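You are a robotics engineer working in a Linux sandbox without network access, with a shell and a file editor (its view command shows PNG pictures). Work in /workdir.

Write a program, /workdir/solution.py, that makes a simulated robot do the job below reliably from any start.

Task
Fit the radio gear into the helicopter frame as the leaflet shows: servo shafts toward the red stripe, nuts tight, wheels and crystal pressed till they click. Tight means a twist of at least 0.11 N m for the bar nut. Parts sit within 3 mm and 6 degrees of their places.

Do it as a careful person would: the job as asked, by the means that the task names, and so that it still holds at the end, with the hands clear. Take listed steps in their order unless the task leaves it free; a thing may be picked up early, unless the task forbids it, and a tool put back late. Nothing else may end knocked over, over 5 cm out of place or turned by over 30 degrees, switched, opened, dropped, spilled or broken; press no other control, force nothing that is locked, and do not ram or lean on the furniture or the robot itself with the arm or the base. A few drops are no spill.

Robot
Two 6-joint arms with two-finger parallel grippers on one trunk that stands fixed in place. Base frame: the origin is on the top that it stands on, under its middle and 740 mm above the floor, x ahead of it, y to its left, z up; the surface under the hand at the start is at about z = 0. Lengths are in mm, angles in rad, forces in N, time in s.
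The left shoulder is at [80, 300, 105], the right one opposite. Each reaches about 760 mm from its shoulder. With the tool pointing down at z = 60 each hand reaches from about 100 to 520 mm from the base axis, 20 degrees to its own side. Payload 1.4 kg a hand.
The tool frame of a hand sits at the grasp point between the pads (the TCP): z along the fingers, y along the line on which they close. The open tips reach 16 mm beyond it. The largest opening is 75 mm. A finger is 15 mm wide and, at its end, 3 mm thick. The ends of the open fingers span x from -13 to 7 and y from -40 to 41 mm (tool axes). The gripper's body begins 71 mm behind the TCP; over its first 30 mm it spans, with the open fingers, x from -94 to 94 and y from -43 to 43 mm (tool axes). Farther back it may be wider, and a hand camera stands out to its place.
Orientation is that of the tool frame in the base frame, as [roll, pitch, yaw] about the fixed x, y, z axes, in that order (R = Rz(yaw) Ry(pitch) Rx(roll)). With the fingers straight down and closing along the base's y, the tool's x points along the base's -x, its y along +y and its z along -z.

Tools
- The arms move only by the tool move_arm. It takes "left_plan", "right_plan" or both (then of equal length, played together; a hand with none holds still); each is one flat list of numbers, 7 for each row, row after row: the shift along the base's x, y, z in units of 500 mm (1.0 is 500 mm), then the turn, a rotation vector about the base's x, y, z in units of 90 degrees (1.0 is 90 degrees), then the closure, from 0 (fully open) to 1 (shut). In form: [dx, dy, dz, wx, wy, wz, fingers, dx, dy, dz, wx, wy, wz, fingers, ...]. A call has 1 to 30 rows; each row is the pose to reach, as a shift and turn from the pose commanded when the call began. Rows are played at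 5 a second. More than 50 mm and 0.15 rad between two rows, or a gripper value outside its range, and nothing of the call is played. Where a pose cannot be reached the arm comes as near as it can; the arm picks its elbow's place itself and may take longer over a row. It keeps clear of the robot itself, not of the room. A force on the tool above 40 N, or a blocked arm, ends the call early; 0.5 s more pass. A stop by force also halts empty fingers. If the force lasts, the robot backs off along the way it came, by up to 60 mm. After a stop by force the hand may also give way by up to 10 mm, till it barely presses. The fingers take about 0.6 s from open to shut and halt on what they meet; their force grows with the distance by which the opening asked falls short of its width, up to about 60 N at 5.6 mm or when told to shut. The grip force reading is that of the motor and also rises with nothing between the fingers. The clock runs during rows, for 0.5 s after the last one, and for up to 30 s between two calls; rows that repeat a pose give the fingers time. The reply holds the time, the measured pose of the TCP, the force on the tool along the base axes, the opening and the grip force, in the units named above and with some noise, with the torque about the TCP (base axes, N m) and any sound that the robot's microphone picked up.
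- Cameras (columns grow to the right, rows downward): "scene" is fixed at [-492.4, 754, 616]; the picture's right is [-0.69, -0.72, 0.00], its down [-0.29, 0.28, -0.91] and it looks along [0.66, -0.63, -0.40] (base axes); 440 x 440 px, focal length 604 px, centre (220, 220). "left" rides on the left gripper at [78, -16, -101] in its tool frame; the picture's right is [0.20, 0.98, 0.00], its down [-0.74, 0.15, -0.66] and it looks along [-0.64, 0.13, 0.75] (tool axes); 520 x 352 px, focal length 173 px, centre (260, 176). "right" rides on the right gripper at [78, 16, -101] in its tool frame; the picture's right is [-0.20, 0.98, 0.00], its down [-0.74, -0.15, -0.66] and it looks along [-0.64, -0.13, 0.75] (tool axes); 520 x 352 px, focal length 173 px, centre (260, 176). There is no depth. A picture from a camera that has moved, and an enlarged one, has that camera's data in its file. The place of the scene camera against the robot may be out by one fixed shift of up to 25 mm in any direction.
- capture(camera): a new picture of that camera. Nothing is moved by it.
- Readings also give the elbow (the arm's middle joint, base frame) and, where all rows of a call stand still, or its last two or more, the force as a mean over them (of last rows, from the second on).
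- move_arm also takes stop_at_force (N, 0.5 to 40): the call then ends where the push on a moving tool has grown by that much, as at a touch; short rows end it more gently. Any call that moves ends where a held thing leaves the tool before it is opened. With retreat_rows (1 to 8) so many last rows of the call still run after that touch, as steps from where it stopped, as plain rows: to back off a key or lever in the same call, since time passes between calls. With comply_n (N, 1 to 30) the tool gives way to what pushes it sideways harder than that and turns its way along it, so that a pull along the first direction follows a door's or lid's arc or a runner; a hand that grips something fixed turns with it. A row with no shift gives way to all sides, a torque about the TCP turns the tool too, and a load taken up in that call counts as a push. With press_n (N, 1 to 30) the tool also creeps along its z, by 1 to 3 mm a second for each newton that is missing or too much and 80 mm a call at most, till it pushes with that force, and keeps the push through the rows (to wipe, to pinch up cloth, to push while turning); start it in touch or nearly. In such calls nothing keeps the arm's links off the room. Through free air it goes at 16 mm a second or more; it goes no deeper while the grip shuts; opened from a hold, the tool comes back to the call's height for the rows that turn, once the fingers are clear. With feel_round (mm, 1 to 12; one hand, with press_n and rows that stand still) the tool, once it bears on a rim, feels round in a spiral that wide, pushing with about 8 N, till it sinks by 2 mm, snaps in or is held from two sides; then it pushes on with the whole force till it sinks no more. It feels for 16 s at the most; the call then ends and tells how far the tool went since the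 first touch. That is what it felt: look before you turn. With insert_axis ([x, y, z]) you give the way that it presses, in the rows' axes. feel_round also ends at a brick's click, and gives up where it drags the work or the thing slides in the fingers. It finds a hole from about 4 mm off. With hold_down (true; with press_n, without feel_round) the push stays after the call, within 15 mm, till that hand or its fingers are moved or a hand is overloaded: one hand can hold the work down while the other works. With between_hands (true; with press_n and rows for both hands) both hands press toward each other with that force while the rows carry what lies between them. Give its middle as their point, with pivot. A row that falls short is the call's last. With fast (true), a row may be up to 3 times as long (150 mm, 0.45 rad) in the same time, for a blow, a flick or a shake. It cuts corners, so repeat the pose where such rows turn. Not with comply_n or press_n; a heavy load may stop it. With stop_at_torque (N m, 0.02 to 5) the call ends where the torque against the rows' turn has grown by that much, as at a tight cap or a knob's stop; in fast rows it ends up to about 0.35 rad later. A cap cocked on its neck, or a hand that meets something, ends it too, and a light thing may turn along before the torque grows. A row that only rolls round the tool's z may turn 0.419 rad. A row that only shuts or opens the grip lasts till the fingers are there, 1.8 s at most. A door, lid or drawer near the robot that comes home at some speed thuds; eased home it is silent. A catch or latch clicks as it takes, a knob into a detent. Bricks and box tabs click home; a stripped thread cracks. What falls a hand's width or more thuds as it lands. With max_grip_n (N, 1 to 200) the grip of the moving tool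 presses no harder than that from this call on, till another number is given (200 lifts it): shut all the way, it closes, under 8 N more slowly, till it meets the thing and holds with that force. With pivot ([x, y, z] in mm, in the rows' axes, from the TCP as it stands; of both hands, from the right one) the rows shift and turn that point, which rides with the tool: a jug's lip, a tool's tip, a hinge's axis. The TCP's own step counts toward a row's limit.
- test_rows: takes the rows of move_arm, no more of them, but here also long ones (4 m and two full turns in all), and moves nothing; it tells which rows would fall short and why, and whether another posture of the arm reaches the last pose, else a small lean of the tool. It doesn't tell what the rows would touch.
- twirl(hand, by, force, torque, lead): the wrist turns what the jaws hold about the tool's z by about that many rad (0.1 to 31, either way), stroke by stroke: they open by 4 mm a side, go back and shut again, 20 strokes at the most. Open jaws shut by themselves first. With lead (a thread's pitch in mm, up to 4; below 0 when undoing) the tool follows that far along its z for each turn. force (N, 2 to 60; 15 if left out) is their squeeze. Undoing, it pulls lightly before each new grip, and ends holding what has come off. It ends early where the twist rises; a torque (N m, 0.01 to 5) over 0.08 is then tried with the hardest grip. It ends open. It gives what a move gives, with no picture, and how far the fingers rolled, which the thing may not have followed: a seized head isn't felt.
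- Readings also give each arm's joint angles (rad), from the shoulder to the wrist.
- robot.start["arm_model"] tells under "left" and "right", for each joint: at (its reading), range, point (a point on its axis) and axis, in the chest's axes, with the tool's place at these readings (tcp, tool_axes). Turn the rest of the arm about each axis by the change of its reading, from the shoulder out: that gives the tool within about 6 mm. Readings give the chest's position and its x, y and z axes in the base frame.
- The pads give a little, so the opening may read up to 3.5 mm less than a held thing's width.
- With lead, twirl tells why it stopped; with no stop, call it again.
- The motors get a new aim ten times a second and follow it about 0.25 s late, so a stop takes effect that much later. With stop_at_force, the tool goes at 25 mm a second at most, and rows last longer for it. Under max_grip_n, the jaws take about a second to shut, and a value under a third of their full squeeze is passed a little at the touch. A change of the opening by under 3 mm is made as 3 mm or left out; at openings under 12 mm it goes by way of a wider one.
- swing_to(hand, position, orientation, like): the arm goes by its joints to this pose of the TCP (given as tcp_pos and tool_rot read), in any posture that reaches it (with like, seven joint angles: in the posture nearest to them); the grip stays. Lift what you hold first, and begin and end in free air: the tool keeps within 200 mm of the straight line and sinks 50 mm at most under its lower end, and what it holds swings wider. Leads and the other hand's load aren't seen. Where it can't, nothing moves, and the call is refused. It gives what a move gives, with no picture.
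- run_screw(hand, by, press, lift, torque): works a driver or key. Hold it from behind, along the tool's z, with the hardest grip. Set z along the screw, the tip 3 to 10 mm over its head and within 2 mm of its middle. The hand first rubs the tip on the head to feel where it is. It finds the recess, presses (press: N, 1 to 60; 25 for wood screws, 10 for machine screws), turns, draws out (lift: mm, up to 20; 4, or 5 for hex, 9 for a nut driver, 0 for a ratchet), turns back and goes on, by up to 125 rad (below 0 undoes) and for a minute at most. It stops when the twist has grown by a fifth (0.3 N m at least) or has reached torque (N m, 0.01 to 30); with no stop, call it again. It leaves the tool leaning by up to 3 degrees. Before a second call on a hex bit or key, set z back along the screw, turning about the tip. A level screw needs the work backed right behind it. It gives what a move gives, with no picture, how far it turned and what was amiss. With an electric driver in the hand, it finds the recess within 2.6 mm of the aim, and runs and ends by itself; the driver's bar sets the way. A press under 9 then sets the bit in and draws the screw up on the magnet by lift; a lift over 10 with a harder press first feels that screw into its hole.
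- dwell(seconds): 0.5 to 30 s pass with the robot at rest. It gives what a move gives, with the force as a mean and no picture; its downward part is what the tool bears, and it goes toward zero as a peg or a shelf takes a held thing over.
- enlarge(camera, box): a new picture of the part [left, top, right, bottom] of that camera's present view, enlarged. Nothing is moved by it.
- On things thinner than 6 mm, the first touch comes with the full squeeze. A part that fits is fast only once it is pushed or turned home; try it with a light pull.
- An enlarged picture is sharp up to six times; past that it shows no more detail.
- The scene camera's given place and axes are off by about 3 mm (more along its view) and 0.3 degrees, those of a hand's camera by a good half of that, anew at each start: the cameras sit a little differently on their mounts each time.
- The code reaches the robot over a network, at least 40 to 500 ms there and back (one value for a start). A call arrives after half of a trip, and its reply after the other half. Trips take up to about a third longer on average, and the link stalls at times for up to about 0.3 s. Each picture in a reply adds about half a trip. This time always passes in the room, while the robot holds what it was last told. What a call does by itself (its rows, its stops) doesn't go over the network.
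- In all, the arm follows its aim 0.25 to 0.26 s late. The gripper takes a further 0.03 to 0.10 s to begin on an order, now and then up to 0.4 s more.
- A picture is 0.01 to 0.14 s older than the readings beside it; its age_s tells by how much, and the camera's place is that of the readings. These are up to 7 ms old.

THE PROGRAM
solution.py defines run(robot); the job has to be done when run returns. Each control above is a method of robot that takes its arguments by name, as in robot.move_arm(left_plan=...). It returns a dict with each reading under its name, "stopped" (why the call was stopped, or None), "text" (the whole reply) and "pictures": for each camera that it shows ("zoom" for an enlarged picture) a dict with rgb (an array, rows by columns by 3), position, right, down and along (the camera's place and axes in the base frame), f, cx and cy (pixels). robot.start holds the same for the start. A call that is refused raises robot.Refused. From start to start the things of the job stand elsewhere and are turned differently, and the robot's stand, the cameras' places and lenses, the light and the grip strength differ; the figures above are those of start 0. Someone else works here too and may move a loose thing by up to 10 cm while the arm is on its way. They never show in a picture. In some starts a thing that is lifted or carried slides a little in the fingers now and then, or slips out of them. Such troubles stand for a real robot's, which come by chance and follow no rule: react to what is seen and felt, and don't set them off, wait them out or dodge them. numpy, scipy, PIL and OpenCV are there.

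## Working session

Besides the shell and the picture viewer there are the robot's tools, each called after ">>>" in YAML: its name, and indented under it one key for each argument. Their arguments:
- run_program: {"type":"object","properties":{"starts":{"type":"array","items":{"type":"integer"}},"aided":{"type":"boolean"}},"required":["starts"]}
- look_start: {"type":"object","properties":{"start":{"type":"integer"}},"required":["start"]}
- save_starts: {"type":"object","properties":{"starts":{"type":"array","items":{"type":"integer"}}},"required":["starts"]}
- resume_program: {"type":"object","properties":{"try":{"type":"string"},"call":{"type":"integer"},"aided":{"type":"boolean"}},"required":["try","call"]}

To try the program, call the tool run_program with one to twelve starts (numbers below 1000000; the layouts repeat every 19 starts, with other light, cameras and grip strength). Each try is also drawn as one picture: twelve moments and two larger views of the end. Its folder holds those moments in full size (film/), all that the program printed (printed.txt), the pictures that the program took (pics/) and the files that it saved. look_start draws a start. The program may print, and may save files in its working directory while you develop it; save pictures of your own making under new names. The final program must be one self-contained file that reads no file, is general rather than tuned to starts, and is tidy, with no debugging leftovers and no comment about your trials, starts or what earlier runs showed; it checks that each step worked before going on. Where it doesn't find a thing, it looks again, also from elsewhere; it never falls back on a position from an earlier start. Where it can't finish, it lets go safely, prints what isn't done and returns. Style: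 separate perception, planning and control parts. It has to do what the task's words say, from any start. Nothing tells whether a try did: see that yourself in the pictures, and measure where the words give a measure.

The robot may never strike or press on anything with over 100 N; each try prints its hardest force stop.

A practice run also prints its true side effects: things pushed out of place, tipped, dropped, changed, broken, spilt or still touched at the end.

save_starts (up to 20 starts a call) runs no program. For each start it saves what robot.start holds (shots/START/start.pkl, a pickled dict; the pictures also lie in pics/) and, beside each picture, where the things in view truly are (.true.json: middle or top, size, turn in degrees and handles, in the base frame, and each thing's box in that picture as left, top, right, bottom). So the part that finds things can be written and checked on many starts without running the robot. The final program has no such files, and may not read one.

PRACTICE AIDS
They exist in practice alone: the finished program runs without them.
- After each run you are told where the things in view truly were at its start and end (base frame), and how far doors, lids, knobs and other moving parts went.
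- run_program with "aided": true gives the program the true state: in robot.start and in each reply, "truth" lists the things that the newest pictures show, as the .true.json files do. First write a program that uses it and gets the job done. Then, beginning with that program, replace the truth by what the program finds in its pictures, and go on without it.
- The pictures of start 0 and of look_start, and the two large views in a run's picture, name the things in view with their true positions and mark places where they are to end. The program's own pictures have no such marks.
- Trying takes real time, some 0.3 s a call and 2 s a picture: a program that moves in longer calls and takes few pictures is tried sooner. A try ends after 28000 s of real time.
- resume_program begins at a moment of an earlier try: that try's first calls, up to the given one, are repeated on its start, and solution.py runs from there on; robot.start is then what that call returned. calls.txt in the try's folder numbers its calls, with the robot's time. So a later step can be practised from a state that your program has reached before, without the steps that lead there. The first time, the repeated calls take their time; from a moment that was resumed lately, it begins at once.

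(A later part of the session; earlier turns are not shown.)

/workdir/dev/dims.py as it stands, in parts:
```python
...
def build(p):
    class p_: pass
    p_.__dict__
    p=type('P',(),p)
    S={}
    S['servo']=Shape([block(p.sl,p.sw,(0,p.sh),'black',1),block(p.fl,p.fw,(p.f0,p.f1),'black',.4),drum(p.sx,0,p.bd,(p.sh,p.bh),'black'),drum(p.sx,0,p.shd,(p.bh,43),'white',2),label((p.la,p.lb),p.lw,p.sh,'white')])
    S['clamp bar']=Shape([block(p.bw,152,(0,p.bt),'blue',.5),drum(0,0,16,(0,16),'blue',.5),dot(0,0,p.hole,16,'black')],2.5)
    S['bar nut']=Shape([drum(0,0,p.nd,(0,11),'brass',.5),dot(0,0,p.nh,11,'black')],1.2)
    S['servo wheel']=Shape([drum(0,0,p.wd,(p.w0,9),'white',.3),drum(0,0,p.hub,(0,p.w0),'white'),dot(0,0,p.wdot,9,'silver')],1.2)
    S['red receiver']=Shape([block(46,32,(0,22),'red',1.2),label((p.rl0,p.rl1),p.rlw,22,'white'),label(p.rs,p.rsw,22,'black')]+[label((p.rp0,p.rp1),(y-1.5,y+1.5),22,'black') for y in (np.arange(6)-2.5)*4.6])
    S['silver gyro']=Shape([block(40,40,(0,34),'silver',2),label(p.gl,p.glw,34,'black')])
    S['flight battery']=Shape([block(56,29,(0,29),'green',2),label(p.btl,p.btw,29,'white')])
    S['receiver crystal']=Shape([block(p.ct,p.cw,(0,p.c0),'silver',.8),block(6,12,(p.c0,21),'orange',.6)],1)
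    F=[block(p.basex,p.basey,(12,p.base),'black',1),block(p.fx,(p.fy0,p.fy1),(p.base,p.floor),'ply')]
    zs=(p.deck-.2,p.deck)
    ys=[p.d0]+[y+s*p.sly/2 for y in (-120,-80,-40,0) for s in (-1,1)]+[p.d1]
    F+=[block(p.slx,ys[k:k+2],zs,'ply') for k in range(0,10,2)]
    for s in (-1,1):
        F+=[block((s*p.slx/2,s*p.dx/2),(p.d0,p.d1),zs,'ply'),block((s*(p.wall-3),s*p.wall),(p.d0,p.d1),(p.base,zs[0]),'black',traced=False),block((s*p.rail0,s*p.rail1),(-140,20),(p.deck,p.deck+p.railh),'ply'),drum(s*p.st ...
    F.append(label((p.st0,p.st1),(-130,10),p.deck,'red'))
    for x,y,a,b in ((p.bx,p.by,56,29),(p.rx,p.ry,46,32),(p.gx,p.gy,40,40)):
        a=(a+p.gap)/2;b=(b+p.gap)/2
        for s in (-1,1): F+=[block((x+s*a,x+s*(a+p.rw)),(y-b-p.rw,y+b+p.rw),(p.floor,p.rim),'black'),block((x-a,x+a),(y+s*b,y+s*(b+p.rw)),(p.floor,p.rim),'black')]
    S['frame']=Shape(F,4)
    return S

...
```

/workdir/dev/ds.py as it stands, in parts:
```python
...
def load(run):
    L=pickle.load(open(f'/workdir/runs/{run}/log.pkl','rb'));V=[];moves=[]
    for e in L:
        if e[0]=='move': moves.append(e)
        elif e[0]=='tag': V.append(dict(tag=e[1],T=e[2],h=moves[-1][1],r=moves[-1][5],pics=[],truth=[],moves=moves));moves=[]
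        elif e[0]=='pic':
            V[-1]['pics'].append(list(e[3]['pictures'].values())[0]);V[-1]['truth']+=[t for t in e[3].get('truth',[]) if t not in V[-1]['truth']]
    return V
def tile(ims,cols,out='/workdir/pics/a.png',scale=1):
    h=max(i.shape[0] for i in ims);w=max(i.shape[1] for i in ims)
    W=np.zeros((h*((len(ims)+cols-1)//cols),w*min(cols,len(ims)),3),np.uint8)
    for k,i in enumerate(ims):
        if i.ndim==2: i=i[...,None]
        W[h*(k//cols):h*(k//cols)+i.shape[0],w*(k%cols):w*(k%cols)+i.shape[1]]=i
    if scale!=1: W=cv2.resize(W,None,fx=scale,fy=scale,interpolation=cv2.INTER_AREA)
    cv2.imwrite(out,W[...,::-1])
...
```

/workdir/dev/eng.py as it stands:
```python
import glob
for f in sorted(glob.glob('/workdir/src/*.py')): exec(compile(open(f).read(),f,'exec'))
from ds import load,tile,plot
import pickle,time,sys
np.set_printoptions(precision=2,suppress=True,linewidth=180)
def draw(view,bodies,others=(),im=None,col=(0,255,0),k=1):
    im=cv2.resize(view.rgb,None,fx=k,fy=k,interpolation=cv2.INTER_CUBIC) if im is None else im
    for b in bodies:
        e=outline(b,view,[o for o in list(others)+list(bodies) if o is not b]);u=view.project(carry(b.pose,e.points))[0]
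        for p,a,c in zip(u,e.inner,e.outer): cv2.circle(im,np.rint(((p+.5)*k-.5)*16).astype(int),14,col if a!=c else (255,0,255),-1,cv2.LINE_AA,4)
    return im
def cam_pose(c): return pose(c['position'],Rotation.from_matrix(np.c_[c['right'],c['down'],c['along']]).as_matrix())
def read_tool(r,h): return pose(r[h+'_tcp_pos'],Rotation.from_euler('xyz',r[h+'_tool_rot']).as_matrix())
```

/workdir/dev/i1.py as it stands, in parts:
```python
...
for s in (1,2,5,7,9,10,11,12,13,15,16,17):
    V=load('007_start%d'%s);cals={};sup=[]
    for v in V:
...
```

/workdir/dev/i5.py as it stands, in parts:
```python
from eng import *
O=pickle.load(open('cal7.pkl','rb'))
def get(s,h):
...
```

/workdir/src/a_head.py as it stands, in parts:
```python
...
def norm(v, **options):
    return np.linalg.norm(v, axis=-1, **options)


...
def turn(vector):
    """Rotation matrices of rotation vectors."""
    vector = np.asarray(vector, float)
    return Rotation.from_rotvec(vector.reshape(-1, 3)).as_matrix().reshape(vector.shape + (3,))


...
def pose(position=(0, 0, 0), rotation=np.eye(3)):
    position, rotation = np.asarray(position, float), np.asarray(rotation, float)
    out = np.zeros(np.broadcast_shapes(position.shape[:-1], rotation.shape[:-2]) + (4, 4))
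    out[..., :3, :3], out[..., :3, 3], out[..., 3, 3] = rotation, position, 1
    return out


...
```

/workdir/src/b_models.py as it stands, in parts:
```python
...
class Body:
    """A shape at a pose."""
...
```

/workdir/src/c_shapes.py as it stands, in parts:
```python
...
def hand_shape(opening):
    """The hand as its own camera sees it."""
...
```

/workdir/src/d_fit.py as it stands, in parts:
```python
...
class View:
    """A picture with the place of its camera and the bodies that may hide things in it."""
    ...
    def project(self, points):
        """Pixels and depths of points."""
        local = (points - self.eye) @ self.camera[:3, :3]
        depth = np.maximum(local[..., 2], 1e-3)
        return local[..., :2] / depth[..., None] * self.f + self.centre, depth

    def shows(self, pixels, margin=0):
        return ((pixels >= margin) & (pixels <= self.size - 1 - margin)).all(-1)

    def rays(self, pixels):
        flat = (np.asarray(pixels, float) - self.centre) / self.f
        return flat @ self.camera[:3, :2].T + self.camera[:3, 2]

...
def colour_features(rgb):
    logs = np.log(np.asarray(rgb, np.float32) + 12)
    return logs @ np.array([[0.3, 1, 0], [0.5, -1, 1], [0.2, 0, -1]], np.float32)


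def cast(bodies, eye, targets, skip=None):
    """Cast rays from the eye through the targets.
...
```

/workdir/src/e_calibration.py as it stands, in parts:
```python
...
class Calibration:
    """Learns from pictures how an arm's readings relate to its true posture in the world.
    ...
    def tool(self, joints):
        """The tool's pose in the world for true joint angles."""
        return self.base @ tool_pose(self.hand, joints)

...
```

View /workdir/pics/a.png

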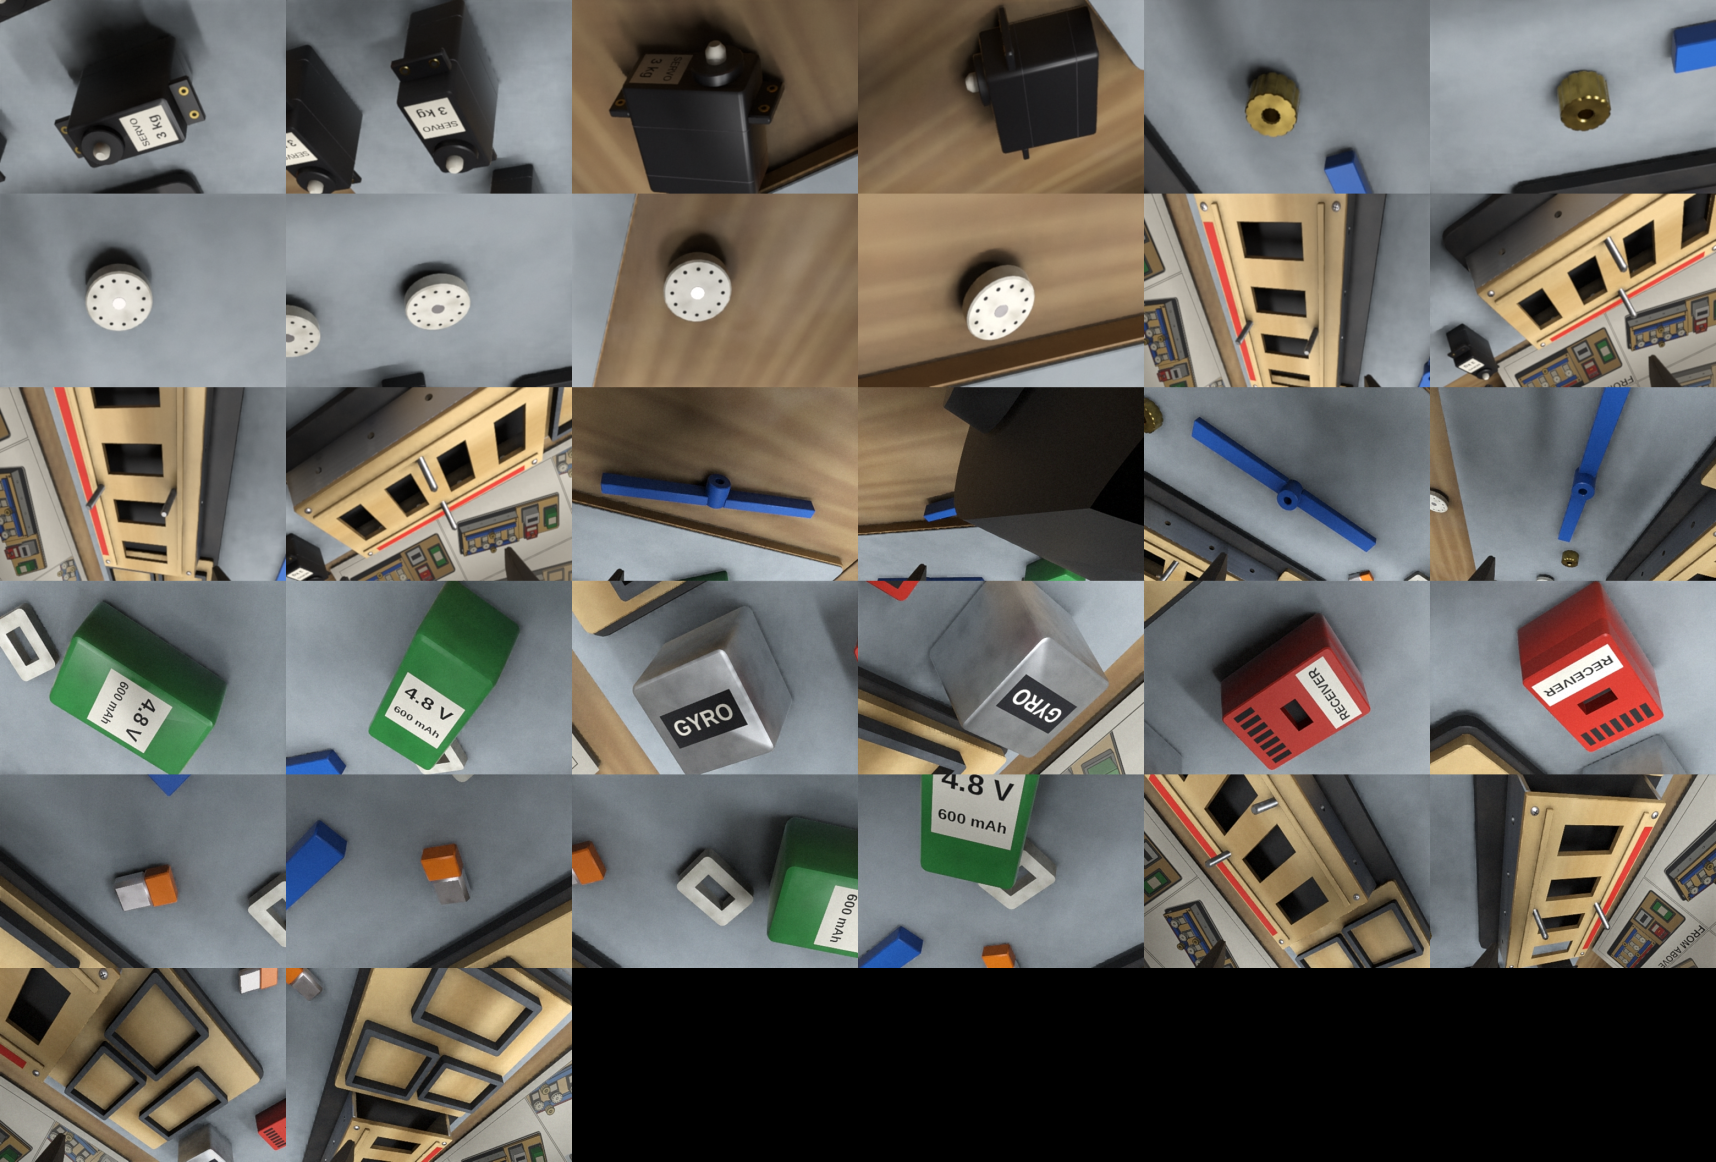

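```bash
cd /workdir/dev && cat > sv.py <<'E'
from eng import *
FP={0:(380,68),1:(380,68),17:(380,168),11:(430,118),16:(430,168),10:(430,268),13:(430,268)}
SH={'servo':SERVO,'clamp bar':BAR,'bar nut':NUT,'servo wheel':WHEEL,'red receiver':RECEIVER,'silver gyro':GYRO,'flight battery':BATTERY,'receiver crystal':CRYSTAL}
STARTS=(1,2,5,7,9,10,11,12,13,15,16,17)
C7=pickle.load(open('cal7.pkl','rb'))
def survey(s):
    V=load('007_start%d'%s);cv,Q=C7[s];cals={};T=[]
    for h in cv: cals[h]=Calibration(h,None);vars(cals[h]).update(cv[h])
    for v,q in zip(V,Q):
        h=v['h'];cal=cals[h];tool=cal.tool(q);v['tool']=tool;v['q']=q;v['cal']=cal
        v['views']=[View(p,tool@cal.mount,np.zeros(3,np.float32)) for p in v['pics']]
        for w in v['views']: w.blockers=[Body(hand_shape(round(v['r'][h+'_width'])),tool)]
        for t in v['truth']:
            if t['name'] in SH and not any(t['name']==u['name'] and norm(np.subtract(t['centre'],u['centre']))<4 for u in T): T.append(t)
    for t in T:
        t['shape']=SH[t['name']];t['at']=np.array(t['centre'])-[*FP.get(s%19,(430,68)),0]
        t['pose']=pose(t['at'],turn(Z*(t['yaw_deg']+90)*DEG))@pose(-t['shape'].middle)
    return V,T
E
cat > t.py <<'E'
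from eng import *
V=load('007_start5')
for t in V[0]['truth'][:30]: print(t)
E
python3 t.py | cut -c1-260
```

```text
{'name': 'servo', 'centre': [460.0, -132.0, 34.0], 'size': [20.0, 54.0, 43.0], 'yaw': -90.0, 'tilt': 0, 'foot_top_z': [12.0, 55.0]}
{'name': 'servo', 'centre': [507.0, -193.0, 34.0], 'size': [20.0, 54.0, 43.0], 'yaw': 80.0, 'tilt': 0, 'foot_top_z': [12.0, 55.0]}
{'name': 'servo', 'centre': [370.0, -132.0, 34.0], 'size': [20.0, 54.0, 43.0], 'yaw': -90.0, 'tilt': 0, 'foot_top_z': [12.0, 55.0]}
{'name': 'servo', 'centre': [320.0, -254.0, 10.0], 'size': [20.0, 54.0, 43.0], 'yaw': -152.0, 'tilt': 90, 'foot_top_z': [0.0, 20.0]}
{'name': 'clamp bar', 'centre': [321.0, 50.0, 20.0], 'size': [152.0, 16.0, 16.0], 'yaw': 104.0, 'tilt': 0, 'foot_top_z': [12.0, 28.0]}
{'name': 'clamp bar', 'centre': [250.0, 63.0, 20.0], 'size': [152.0, 16.0, 16.0], 'yaw': -90.0, 'tilt': 0, 'foot_top_z': [12.0, 28.0]}
{'name': 'flight battery', 'centre': [227.0, 282.0, 27.0], 'size': [29.0, 56.0, 29.0], 'yaw': 117.0, 'tilt': 0, 'foot_top_z': [12.0, 41.0]}
{'name': 'silver gyro', 'centre': [471.0, 269.0, 29.0], 'size': [40.0, 40.0, 34.0], 'yaw': -128.0, 'tilt': 0, 'foot_top_z': [12.0, 46.0]}
{'name': 'red receiver', 'centre': [329.0, 244.0, 23.0], 'size': [32.0, 46.0, 22.0], 'yaw': 28.0, 'tilt': 0, 'foot_top_z': [12.0, 34.0]}
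{'name': 'bar nut', 'centre': [339.0, -85.0, 18.0], 'size': [18.0, 18.0, 11.0], 'yaw': 25.0, 'tilt': 0, 'foot_top_z': [12.0, 23.0]}
{'name': 'bar nut', 'centre': [142.0, -12.0, 6.0], 'size': [18.0, 18.0, 11.0], 'yaw': -150.0, 'tilt': 0, 'foot_top_z': [0.0, 11.0]}
{'name': 'servo wheel', 'centre': [300.0, -112.0, 17.0], 'size': [23.0, 23.0, 9.0], 'yaw': -90.0, 'tilt': 0, 'foot_top_z': [12.0, 21.0]}
{'name': 'servo wheel', 'centre': [412.0, -229.0, 7.0], 'size': [23.0, 23.0, 9.0], 'yaw': 96.0, 'tilt': 33, 'foot_top_z': [-4.0, 19.0]}
{'name': 'servo wheel', 'centre': [168.0, -222.0, 5.0], 'size': [23.0, 23.0, 9.0], 'yaw': -147.0, 'tilt': 0, 'foot_top_z': [0.0, 9.0]}
{'name': 'servo wheel', 'centre': [159.0, -104.0, 5.0], 'size': [23.0, 23.0, 9.0], 'yaw': -117.0, 'tilt': 0, 'foot_top_z': [0.0, 9.0]}
{'name': 'receiver crystal', 'centre': [344.0, 170.0, 15.0], 'size': [12.0, 6.0, 21.0], 'yaw': 115.0, 'tilt': 90, 'foot_top_z': [12.0, 18.0]}
```

```bash
cd /workdir/dev && sed -i "s/yaw_deg/yaw/" sv.py && cat > j1.py <<'E'
from sv import *
names=list(COLOURS);D={n:[] for n in names};rng=np.random.default_rng(0);MC={}
for s in STARTS:
    V,T=survey(s)
    B=[Body(FRAME,np.eye(4)),Body(GROUND,np.eye(4)),Body(LEAFLET,np.eye(4))]
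    P=[Body(t['shape'],t['pose']) for t in T if t['tilt']==0]
    for t in T:
        if t['shape'] is CRYSTAL: cr=t
    line=[]
    for i,v in enumerate(V):
        w=v['views'][0];u=np.mgrid[2:520:4,2:352:4].reshape(2,-1).T
        d,m,k=cast(B+P+w.blockers,w.eye,w.eye+w.rays(u));F=colour_features(cv2.GaussianBlur(w.rgb,(0,0),.7))[u[:,1],u[:,0]]
        mc=np.median(F[m==0],0);line.append(mc);MC[s,i]=mc
        for w in v['views'][1:3]:
            u=np.mgrid[0:520:2,0:352:2].T;sh=u.shape[:2];u=u.reshape(-1,2)
            d,m,k=cast(B+P+w.blockers,w.eye,w.eye+w.rays(u));F=colour_features(cv2.GaussianBlur(w.rgb,(0,0),.7))[u[:,1],u[:,0]]-mc
            X3=w.eye+w.rays(u)*d[:,None]
            ok=(d<330)&(X3[:,1]>-310)&(X3[:,1]<300)&(X3[:,0]<100)&(X3[:,0]>-300)&(k!=2)&(k<len(B)+len(P))
            for j,n in enumerate(names):
                M=cv2.erode(((m==j)&ok).reshape(sh).astype(np.uint8),np.ones((5,5) if j>2 else (9,9),np.uint8)).ravel()>0
                if n=='black': M&=k>2
                idx=np.flatnonzero(M)
                if len(idx): idx=rng.choice(idx,min(len(idx),100),replace=False);D[n].append(np.c_[F[idx],np.full(len(idx),s),k[idx]>2])
    line=np.array(line);hs=np.array([v['h'] for v in V])
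    for h in HANDS: print(s,h[0],line[hs==h][:,0],line[hs==h][:,1:].mean(0).round(3).tolist(),line[hs==h][:,1:].std(0).round(3).tolist())
D={n:np.vstack(d) for n,d in D.items() if d};pickle.dump((D,MC),open('col.pkl','wb'))
for n,d in D.items(): print(n,len(d),np.percentile(d[:,:3],[3,16,50,84,97],axis=0).T.round(2).tolist())
E
time python3 j1.py | sed 's/0000000[0-9]*//g;s/9999999[0-9]*//g'
```

```text
1 r [5.04 5.19 5.3  5.2  5.11 5.11 5.26 5.19] [-0.027000000700354576, 0.004999999888241291] [0.001, 0.0]
1 l [5.26 5.24 5.1  5.31 5.32 5.31] [-0.054999999701976776, -0.017000000923871994] [0.001, 0.001]
2 r [5.34 5.34 5.47 5.51 5.48 5.46 5.53 5.42] [0.07199999690055847, 0.035999998450279236] [0.008999999612569809, 0.001]
2 l [5.45 5.37 5.33 5.57 5.58 5.52] [-0.014000000432133675, -0.01600000075995922] [0.006, 0.00]
5 r [5.   5.08 5.2  5.18 5.23 5.2  5.22 5.26] [-0.007000000216066837, 0.023] [0.002, 0.002]
5 l [5.08 4.94 4.96 5.08 5.15 5.14] [-0.01899999938905239, 0.03099999949336052] [0.002, 0.001]
7 r [5.09 5.16 5.31 5.22 5.31 5.24 5.17 5.26] [-0.04399999976158142, -0.020999999716877937] [0.001, 0.001]
7 l [5.11 5.08 4.99 5.08 5.22 5.18] [-0.035999998450279236, -0.01600000075995922] [0.002, 0.001]
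9 r [5.04 5.11 5.3  5.15 5.24 5.21 5.2  5.15] [-0.02, 0.027000000700354576] [0.001, 0.001]
9 l [5.39 5.21 5.25 5.39 5.36 5.35] [-0.017000000923871994, 0.03700000047683716] [0.002, 0.0]
10 r [5.15 5.14 5.21 5.15 5.14 5.22 5.19] [-0.00800000037997961, 0.04399999976158142] [0.002, 0.002]
10 l [5.2  5.08 5.28 5.29 5.15 5.35 5.27 5.22] [0.03500000014901161, 0.039000000804662704] [0.001, 0.001]
11 r [5.33 5.23 5.37 5.31 5.35 5.39 5.38] [-0.06800000369548798, 0.02500000037252903] [0.001, 0.002]
11 l [5.4  5.17 5.29 5.43 5.21 5.25 5.37 5.38] [-0.017000000923871994, 0.04399999976158142] [0.002, 0.001]
12 r [5.21 5.26 5.39 5.32 5.31 5.43 5.35 5.33] [-0.004999999888241291, 0.01600000075995922] [0.0, 0.001]
12 l [5.21 5.08 5.18 5.25 5.31 5.18] [-0.04100000113248825, -0.004000000189989805] [0.002, 0.002]
13 r [5.16 4.98 5.03 5.17 5.18 5.15 5.19] [-0.00800000037997961, -0.010] [0.002, 0.001]
13 l [5.28 5.12 5.24 5.27 5.28 5.27 5.19 5.21] [-0.027000000700354576, -0.014000000432133675] [0.001, 0.001]
15 r [5.17 5.12 5.28 5.15 5.24 5.25 5.1  5.08] [-0.0729999989271164, -0.03500000014901161] [0.001, 0.001]
15 l [5.19 5.06 5.07 5.23 5.26 5.23] [-0.07699999958276749, -0.04100000113248825] [0.003, 0.001]
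16 r [5.18 5.23 5.2  5.2  5.25 5.23 5.28] [-0.050999999046325684, -0.00] [0.001, 0.001]
16 l [5.44 5.36 5.41 5.44 5.42 5.49 5.47 5.51] [-0.013000000268220901, 0.023] [0.001, 0.002]
17 r [5.03 4.95 5.03 5.11 5.11 5.08 5.2 ] [-0.026000000536441803, 0.03500000014901161] [0.001, 0.001]
17 l [5.02 4.93 4.97 5.12 4.98 4.99 5.12 5.09] [-0.012000000104308128, 0.020999999716877937] [0.001, 0.001]
mat 27926 [[-0.45, -0.25, -0.11, 0.01, 0.11], [-0.01, -0.01, -0.0, 0.0, 0.01], [-0.01, -0.01, -0.0, 0.01, 0.01]]
wood 19631 [[-0.76, -0.52, -0.35, -0.2, -0.09], [0.06, 0.19, 0.21, 0.23, 0.25], [0.1, 0.26, 0.29, 0.32, 0.35]]
ply 24690 [[-0.39, -0.15, 0.02, 0.16, 0.27], [0.02, 0.13, 0.16, 0.19, 0.21], [0.21, 0.24, 0.29, 0.34, 0.39]]
black 13763 [[-1.78, -1.5, -0.99, -0.34, 0.13], [-0.01, 0.02, 0.04, 0.07, 0.14], [-0.02, -0.0, 0.02, 0.05, 0.24]]
white 16254 [[-0.27, -0.02, 0.17, 0.3, 0.41], [-0.01, 0.02, 0.05, 0.06, 0.07], [-0.03, 0.01, 0.06, 0.08, 0.1]]
silver 4451 [[-0.71, -0.53, -0.2, 0.2, 0.37], [-0.01, 0.01, 0.03, 0.04, 0.08], [-0.04, -0.01, 0.01, 0.03, 0.09]]
brass 2913 [[-1.23, -1.0, -0.62, 0.09, 0.4], [0.01, 0.09, 0.18, 0.23, 0.38], [-0.02, 0.38, 0.58, 0.65, 0.78]]
blue 11069 [[-1.07, -0.57, -0.33, 0.04, 0.2], [-0.56, -0.45, -0.27, -0.1, -0.06], [-0.58, -0.51, -0.41, -0.24, -0.15]]
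green 4400 [[-1.48, -1.27, -0.86, -0.17, 0.02], [-0.64, -0.56, -0.42, -0.28, -0.19], [0.19, 0.28, 0.41, 0.53, 0.67]]
red 6021 [[-1.47, -1.23, -0.4, -0.19, -0.08], [0.37, 0.54, 0.69, 0.89, 1.11], [0.02, 0.05, 0.07, 0.12, 0.16]]
real	0m14.360s
user	0m12.999s
sys	0m0.857s
```

```bash
cd /workdir/dev && cat > j2.py <<'E'
from sv import *
D,MC=pickle.load(open('col.pkl','rb'))
V=load('007_start5');print(V[0]['pics'][0]['rgb'][100,400],V[0]['pics'][0]['rgb'][200,430],V[4]['pics'][0]['rgb'][100,150])
C=dict(mat=(120,160,200),wood=(150,90,30),ply=(240,200,120),black=(0,0,0),white=(255,0,255),silver=(0,200,200),brass=(200,200,0),blue=(0,0,255),green=(0,180,0),red=(255,0,0),orange=(255,128,0))
def sc(a,b,lo,hi,names):
    im=np.full((520,520,3),255,np.uint8);A=np.vstack([np.c_[D[n][:3000][:,[a,b]],np.tile(C[n],(len(D[n][:3000]),1))] for n in names if n in D]);np.random.shuffle(A)
    lo,hi=np.array(lo),np.array(hi);f=lambda p:np.clip((p-lo)/(hi-lo)*519,0,519).astype(int)
    for ax in (0,1):
        st=.5 if hi[ax]-lo[ax]>1.5 else .1
        for x in np.arange(-3,3,st):
            if lo[ax]<x<hi[ax]:
                p=f(np.array([x,x]))[ax]
                if ax==0: im[:,p]=220;cv2.putText(im,'%.1f'%x,(p,515),0,.4,(0,0,0))
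                else: im[519-p]=220;cv2.putText(im,'%.1f'%x,(0,519-p),0,.4,(0,0,0))
    p=f(A[:,:2]);im[519-p[:,1],p[:,0]]=A[:,2:];return im
for n in D: np.random.shuffle(D[n])
g=['mat','black','white','silver','wood']
tile([sc(1,2,(-.9,-.8),(1.3,1),C),sc(1,0,(-.9,-2.2),(1.3,.7),C),sc(2,0,(-.8,-2.2),(1,.7),C),sc(1,2,(-.1,-.1),(.3,.4),g),sc(1,0,(-.1,-2.2),(.3,.7),g),sc(2,0,(-.1,-2.2),(.4,.7),g)],3)
E
python3 j2.py
```

```text
[130 131 127] [136 107  72] [164 165 161]
```

View /workdir/pics/a.png

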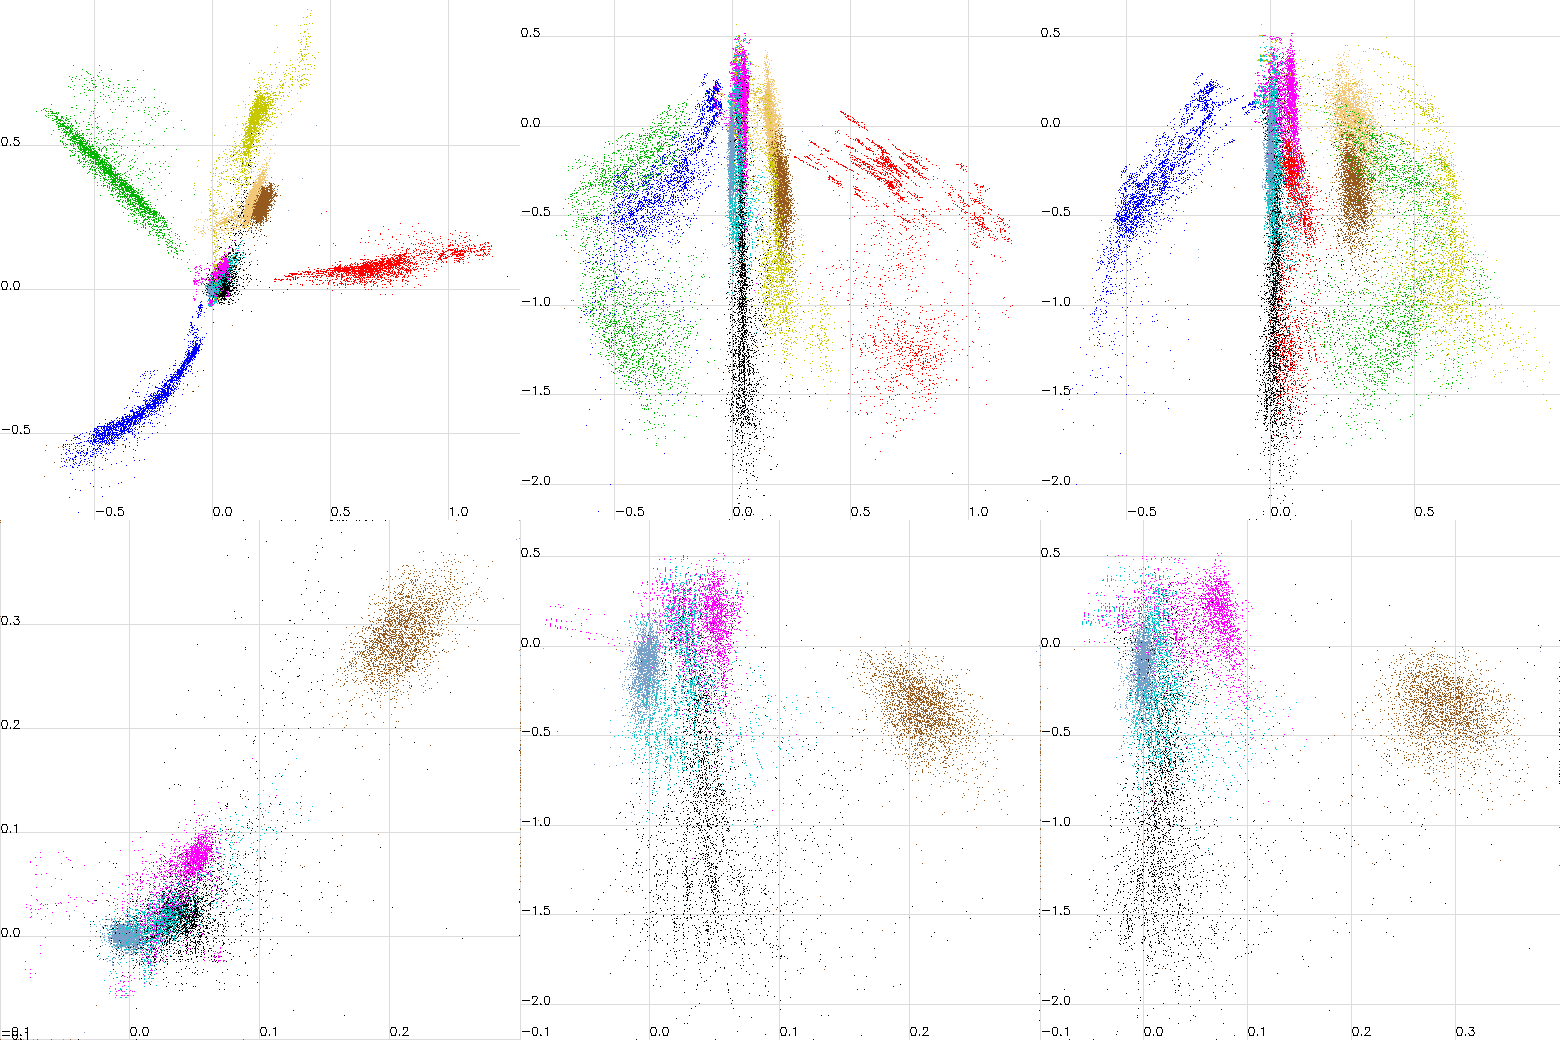

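```bash
cd /workdir/dev && cat > t.py <<'E'
from sv import *
for s in (5,2,16):
    V,T=survey(s);out=[]
    for v in V[::2]:
        a=v['views'][0]
        for w in v['views'][1:]:
            u=np.mgrid[5:520:10,5:352:10].T.reshape(-1,2);p=np.rint(a.project(w.eye+w.rays(u))[0]).astype(int).clip(0,[519,351])
            out.append(np.median(colour_features(w.rgb[u[:,1],u[:,0]])-colour_features(a.rgb[p[:,1],p[:,0]]),0)[0])
    print(s,np.array(out))
    # same ground point across views
    for P in ([-150,-30,12],[-90,-130,12],[-260,-100,0]):
        o=[]
        for v in V:
            a=v['views'][0];p=a.project(np.array(P,float))[0]
            ok=a.shows(p,3) and cast(a.blockers,a.eye,np.array([P],float))[0][0]>1
            o.append(colour_features(a.rgb[int(p[1]),int(p[0])])[0] if ok else 0)
        print(np.array(o))
    print(np.array([v['views'][0].rgb.mean() for v in V]))
D,MC=pickle.load(open('col.pkl','rb'))
O=[];S=[]
for s in STARTS:
    V,T=survey(s);cr=[t for t in T if t['shape'] is CRYSTAL][0]
    for i,v in enumerate(V):
        for w in v['views'][1:3]:
            for P,L,r in ((cr['at'],O,9),(np.array([-123,-444,50.]),S,40)):
                p,d=w.project(P);k=int(r*w.f/d)
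                if w.shows(p,k+1) and k>8 and cast(w.blockers+[Body(FRAME,np.eye(4))],w.eye,P[None])[0][0]>1:
                    x,y=p.astype(int);F=colour_features(cv2.GaussianBlur(w.rgb,(0,0),.7)[y-k:y+k,x-k:x+k])-MC[s,i]
                    m=cv2.erode((F[...,1]>(.15 if L is O else .3)).astype(np.uint8),np.ones((5,5)))>0
                    if m.sum(): L.append(F[m][np.random.choice(m.sum(),50)])
for L in (O,S): print(np.percentile(np.vstack(L),[3,16,50,84,97],axis=0).T);print(np.corrcoef(np.vstack(L).T))
print(np.array([o.mean(0) for o in O]).T)
E
python3 t.py
```

```text
5 [-0.03 -0.02 -0.13 -0.08 -0.07 -0.1  -0.25 -0.12 -0.21 -0.14 -0.17 -0.16 -0.19 -0.13 -0.17 -0.17 -0.18 -0.22 -0.11]
[5.12 5.06 0.   5.23 0.   0.   5.28 5.34 4.9  4.87 0.   4.91 0.   0.  ]
[5.01 5.07 0.   5.09 5.21 0.   0.   5.15 4.99 0.   0.   4.98 0.   0.  ]
[0.   4.75 0.   4.9  0.   0.   4.69 5.04 0.   4.78 0.   0.   0.   0.  ]
[ 99.91 120.99 103.52 116.47  98.97  94.63 112.66 130.24  94.83  97.04  81.25  96.53 107.62 105.14]
2 [-0.04 -0.14 -0.06 -0.13 -0.12 -0.07 -0.23 -0.24 -0.13 -0.22 -0.14  0.01 -0.08 -0.02 -0.06 -0.06 -0.06 -0.14 -0.15]
[5.37 5.26 0.   5.55 0.   0.   5.55 5.51 0.   5.36 0.   5.33 0.   0.  ]
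[5.19 5.31 0.   5.24 5.43 0.   0.   5.08 5.09 0.   5.2  0.   0.   0.  ]
[0.   5.01 0.   5.22 0.   0.   4.95 5.2  0.   0.   0.   0.   0.   0.  ]
[133.47 148.29 122.75 159.99 128.12 122.86 156.69 150.59 133.58 146.51 125.69 159.48 168.21 156.22]
16 [-0.03 -0.09 -0.02 -0.11 -0.12 -0.04 -0.08 -0.07 -0.06 -0.01 -0.1  -0.17 -0.16 -0.05  0.03 -0.04 -0.07 -0.2  -0.18 -0.21 -0.18 -0.17]
[5.28 5.33 0.   5.25 0.   0.   5.3  5.44 5.35 0.   5.31 0.   5.47 0.   0.  ]
[5.19 5.29 0.   5.06 5.2  0.   5.24 5.19 0.   0.   4.91 0.   5.4  0.   0.  ]
[5.01 4.84 0.   0.   0.   0.   5.05 0.   0.   0.   0.   5.21 4.96 0.   0.  ]
[107.49 122.97 105.82 122.95 100.37 100.83 112.21 122.33 140.69 125.65 129.16 135.51 141.04 145.74 153.86]
[[-0.77 -0.34 -0.15  0.06  0.18]
 [ 0.2   0.29  0.4   0.54  0.6 ]
 [ 0.24  0.3   0.41  0.68  0.86]]
[[ 1.   -0.62 -0.48]
 [-0.62  1.    0.8 ]
 [-0.48  0.8   1.  ]]
[[-0.95 -0.62 -0.38 -0.21 -0.1 ]
 [ 0.36  0.42  0.47  0.51  0.55]
 [ 0.54  0.65  0.71  0.75  0.77]]
[[ 1.   -0.83  0.15]
 [-0.83  1.    0.18]
 [ 0.15  0.18  1.  ]]
[[-0.26 -0.01  0.15 -0.26 -0.19 -0.49 -0.17 -0.26 -0.05 -0.1  -0.54 -0.12 -0.3  -0.08 -0.06 -0.35  0.01  0.04 -0.21 -0.52 -0.37 -0.54 -0.25 -0.35  0.16 -0.12  0.09 -0.2   0.04
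  -0.19  0.11 -0.2  -0.23 -0.03 -0.38 -0.18 -0.29 -0.05  0.02  0.04 -0.49 -0.24 -0.3  -0.14 -0.04 -0.18  0.25  0.16 -0.01 -0.15 -0.23  0.12]
 [ 0.52  0.42  0.28  0.55  0.48  0.34  0.41  0.54  0.36  0.35  0.57  0.44  0.53  0.36  0.34  0.52  0.32  0.42  0.39  0.42  0.43  0.46  0.25  0.47  0.23  0.33  0.17  0.35  0.36
   0.3   0.22  0.48  0.47  0.29  0.54  0.44  0.53  0.34  0.31  0.39  0.59  0.59  0.55  0.34  0.21  0.23  0.29  0.35  0.48  0.54  0.55  0.41]
 [ 0.56  0.39  0.33  0.76  0.52  0.49  0.37  0.67  0.34  0.32  0.83  0.51  0.8   0.37  0.32  0.67  0.31  0.32  0.29  0.49  0.52  0.49  0.39  0.74  0.24  0.39  0.23  0.43  0.33
   0.35  0.26  0.45  0.47  0.34  0.63  0.37  0.61  0.43  0.39  0.39  0.61  0.78  0.67  0.5   0.29  0.34  0.24  0.3   0.57  0.65  0.75  0.36]]
```

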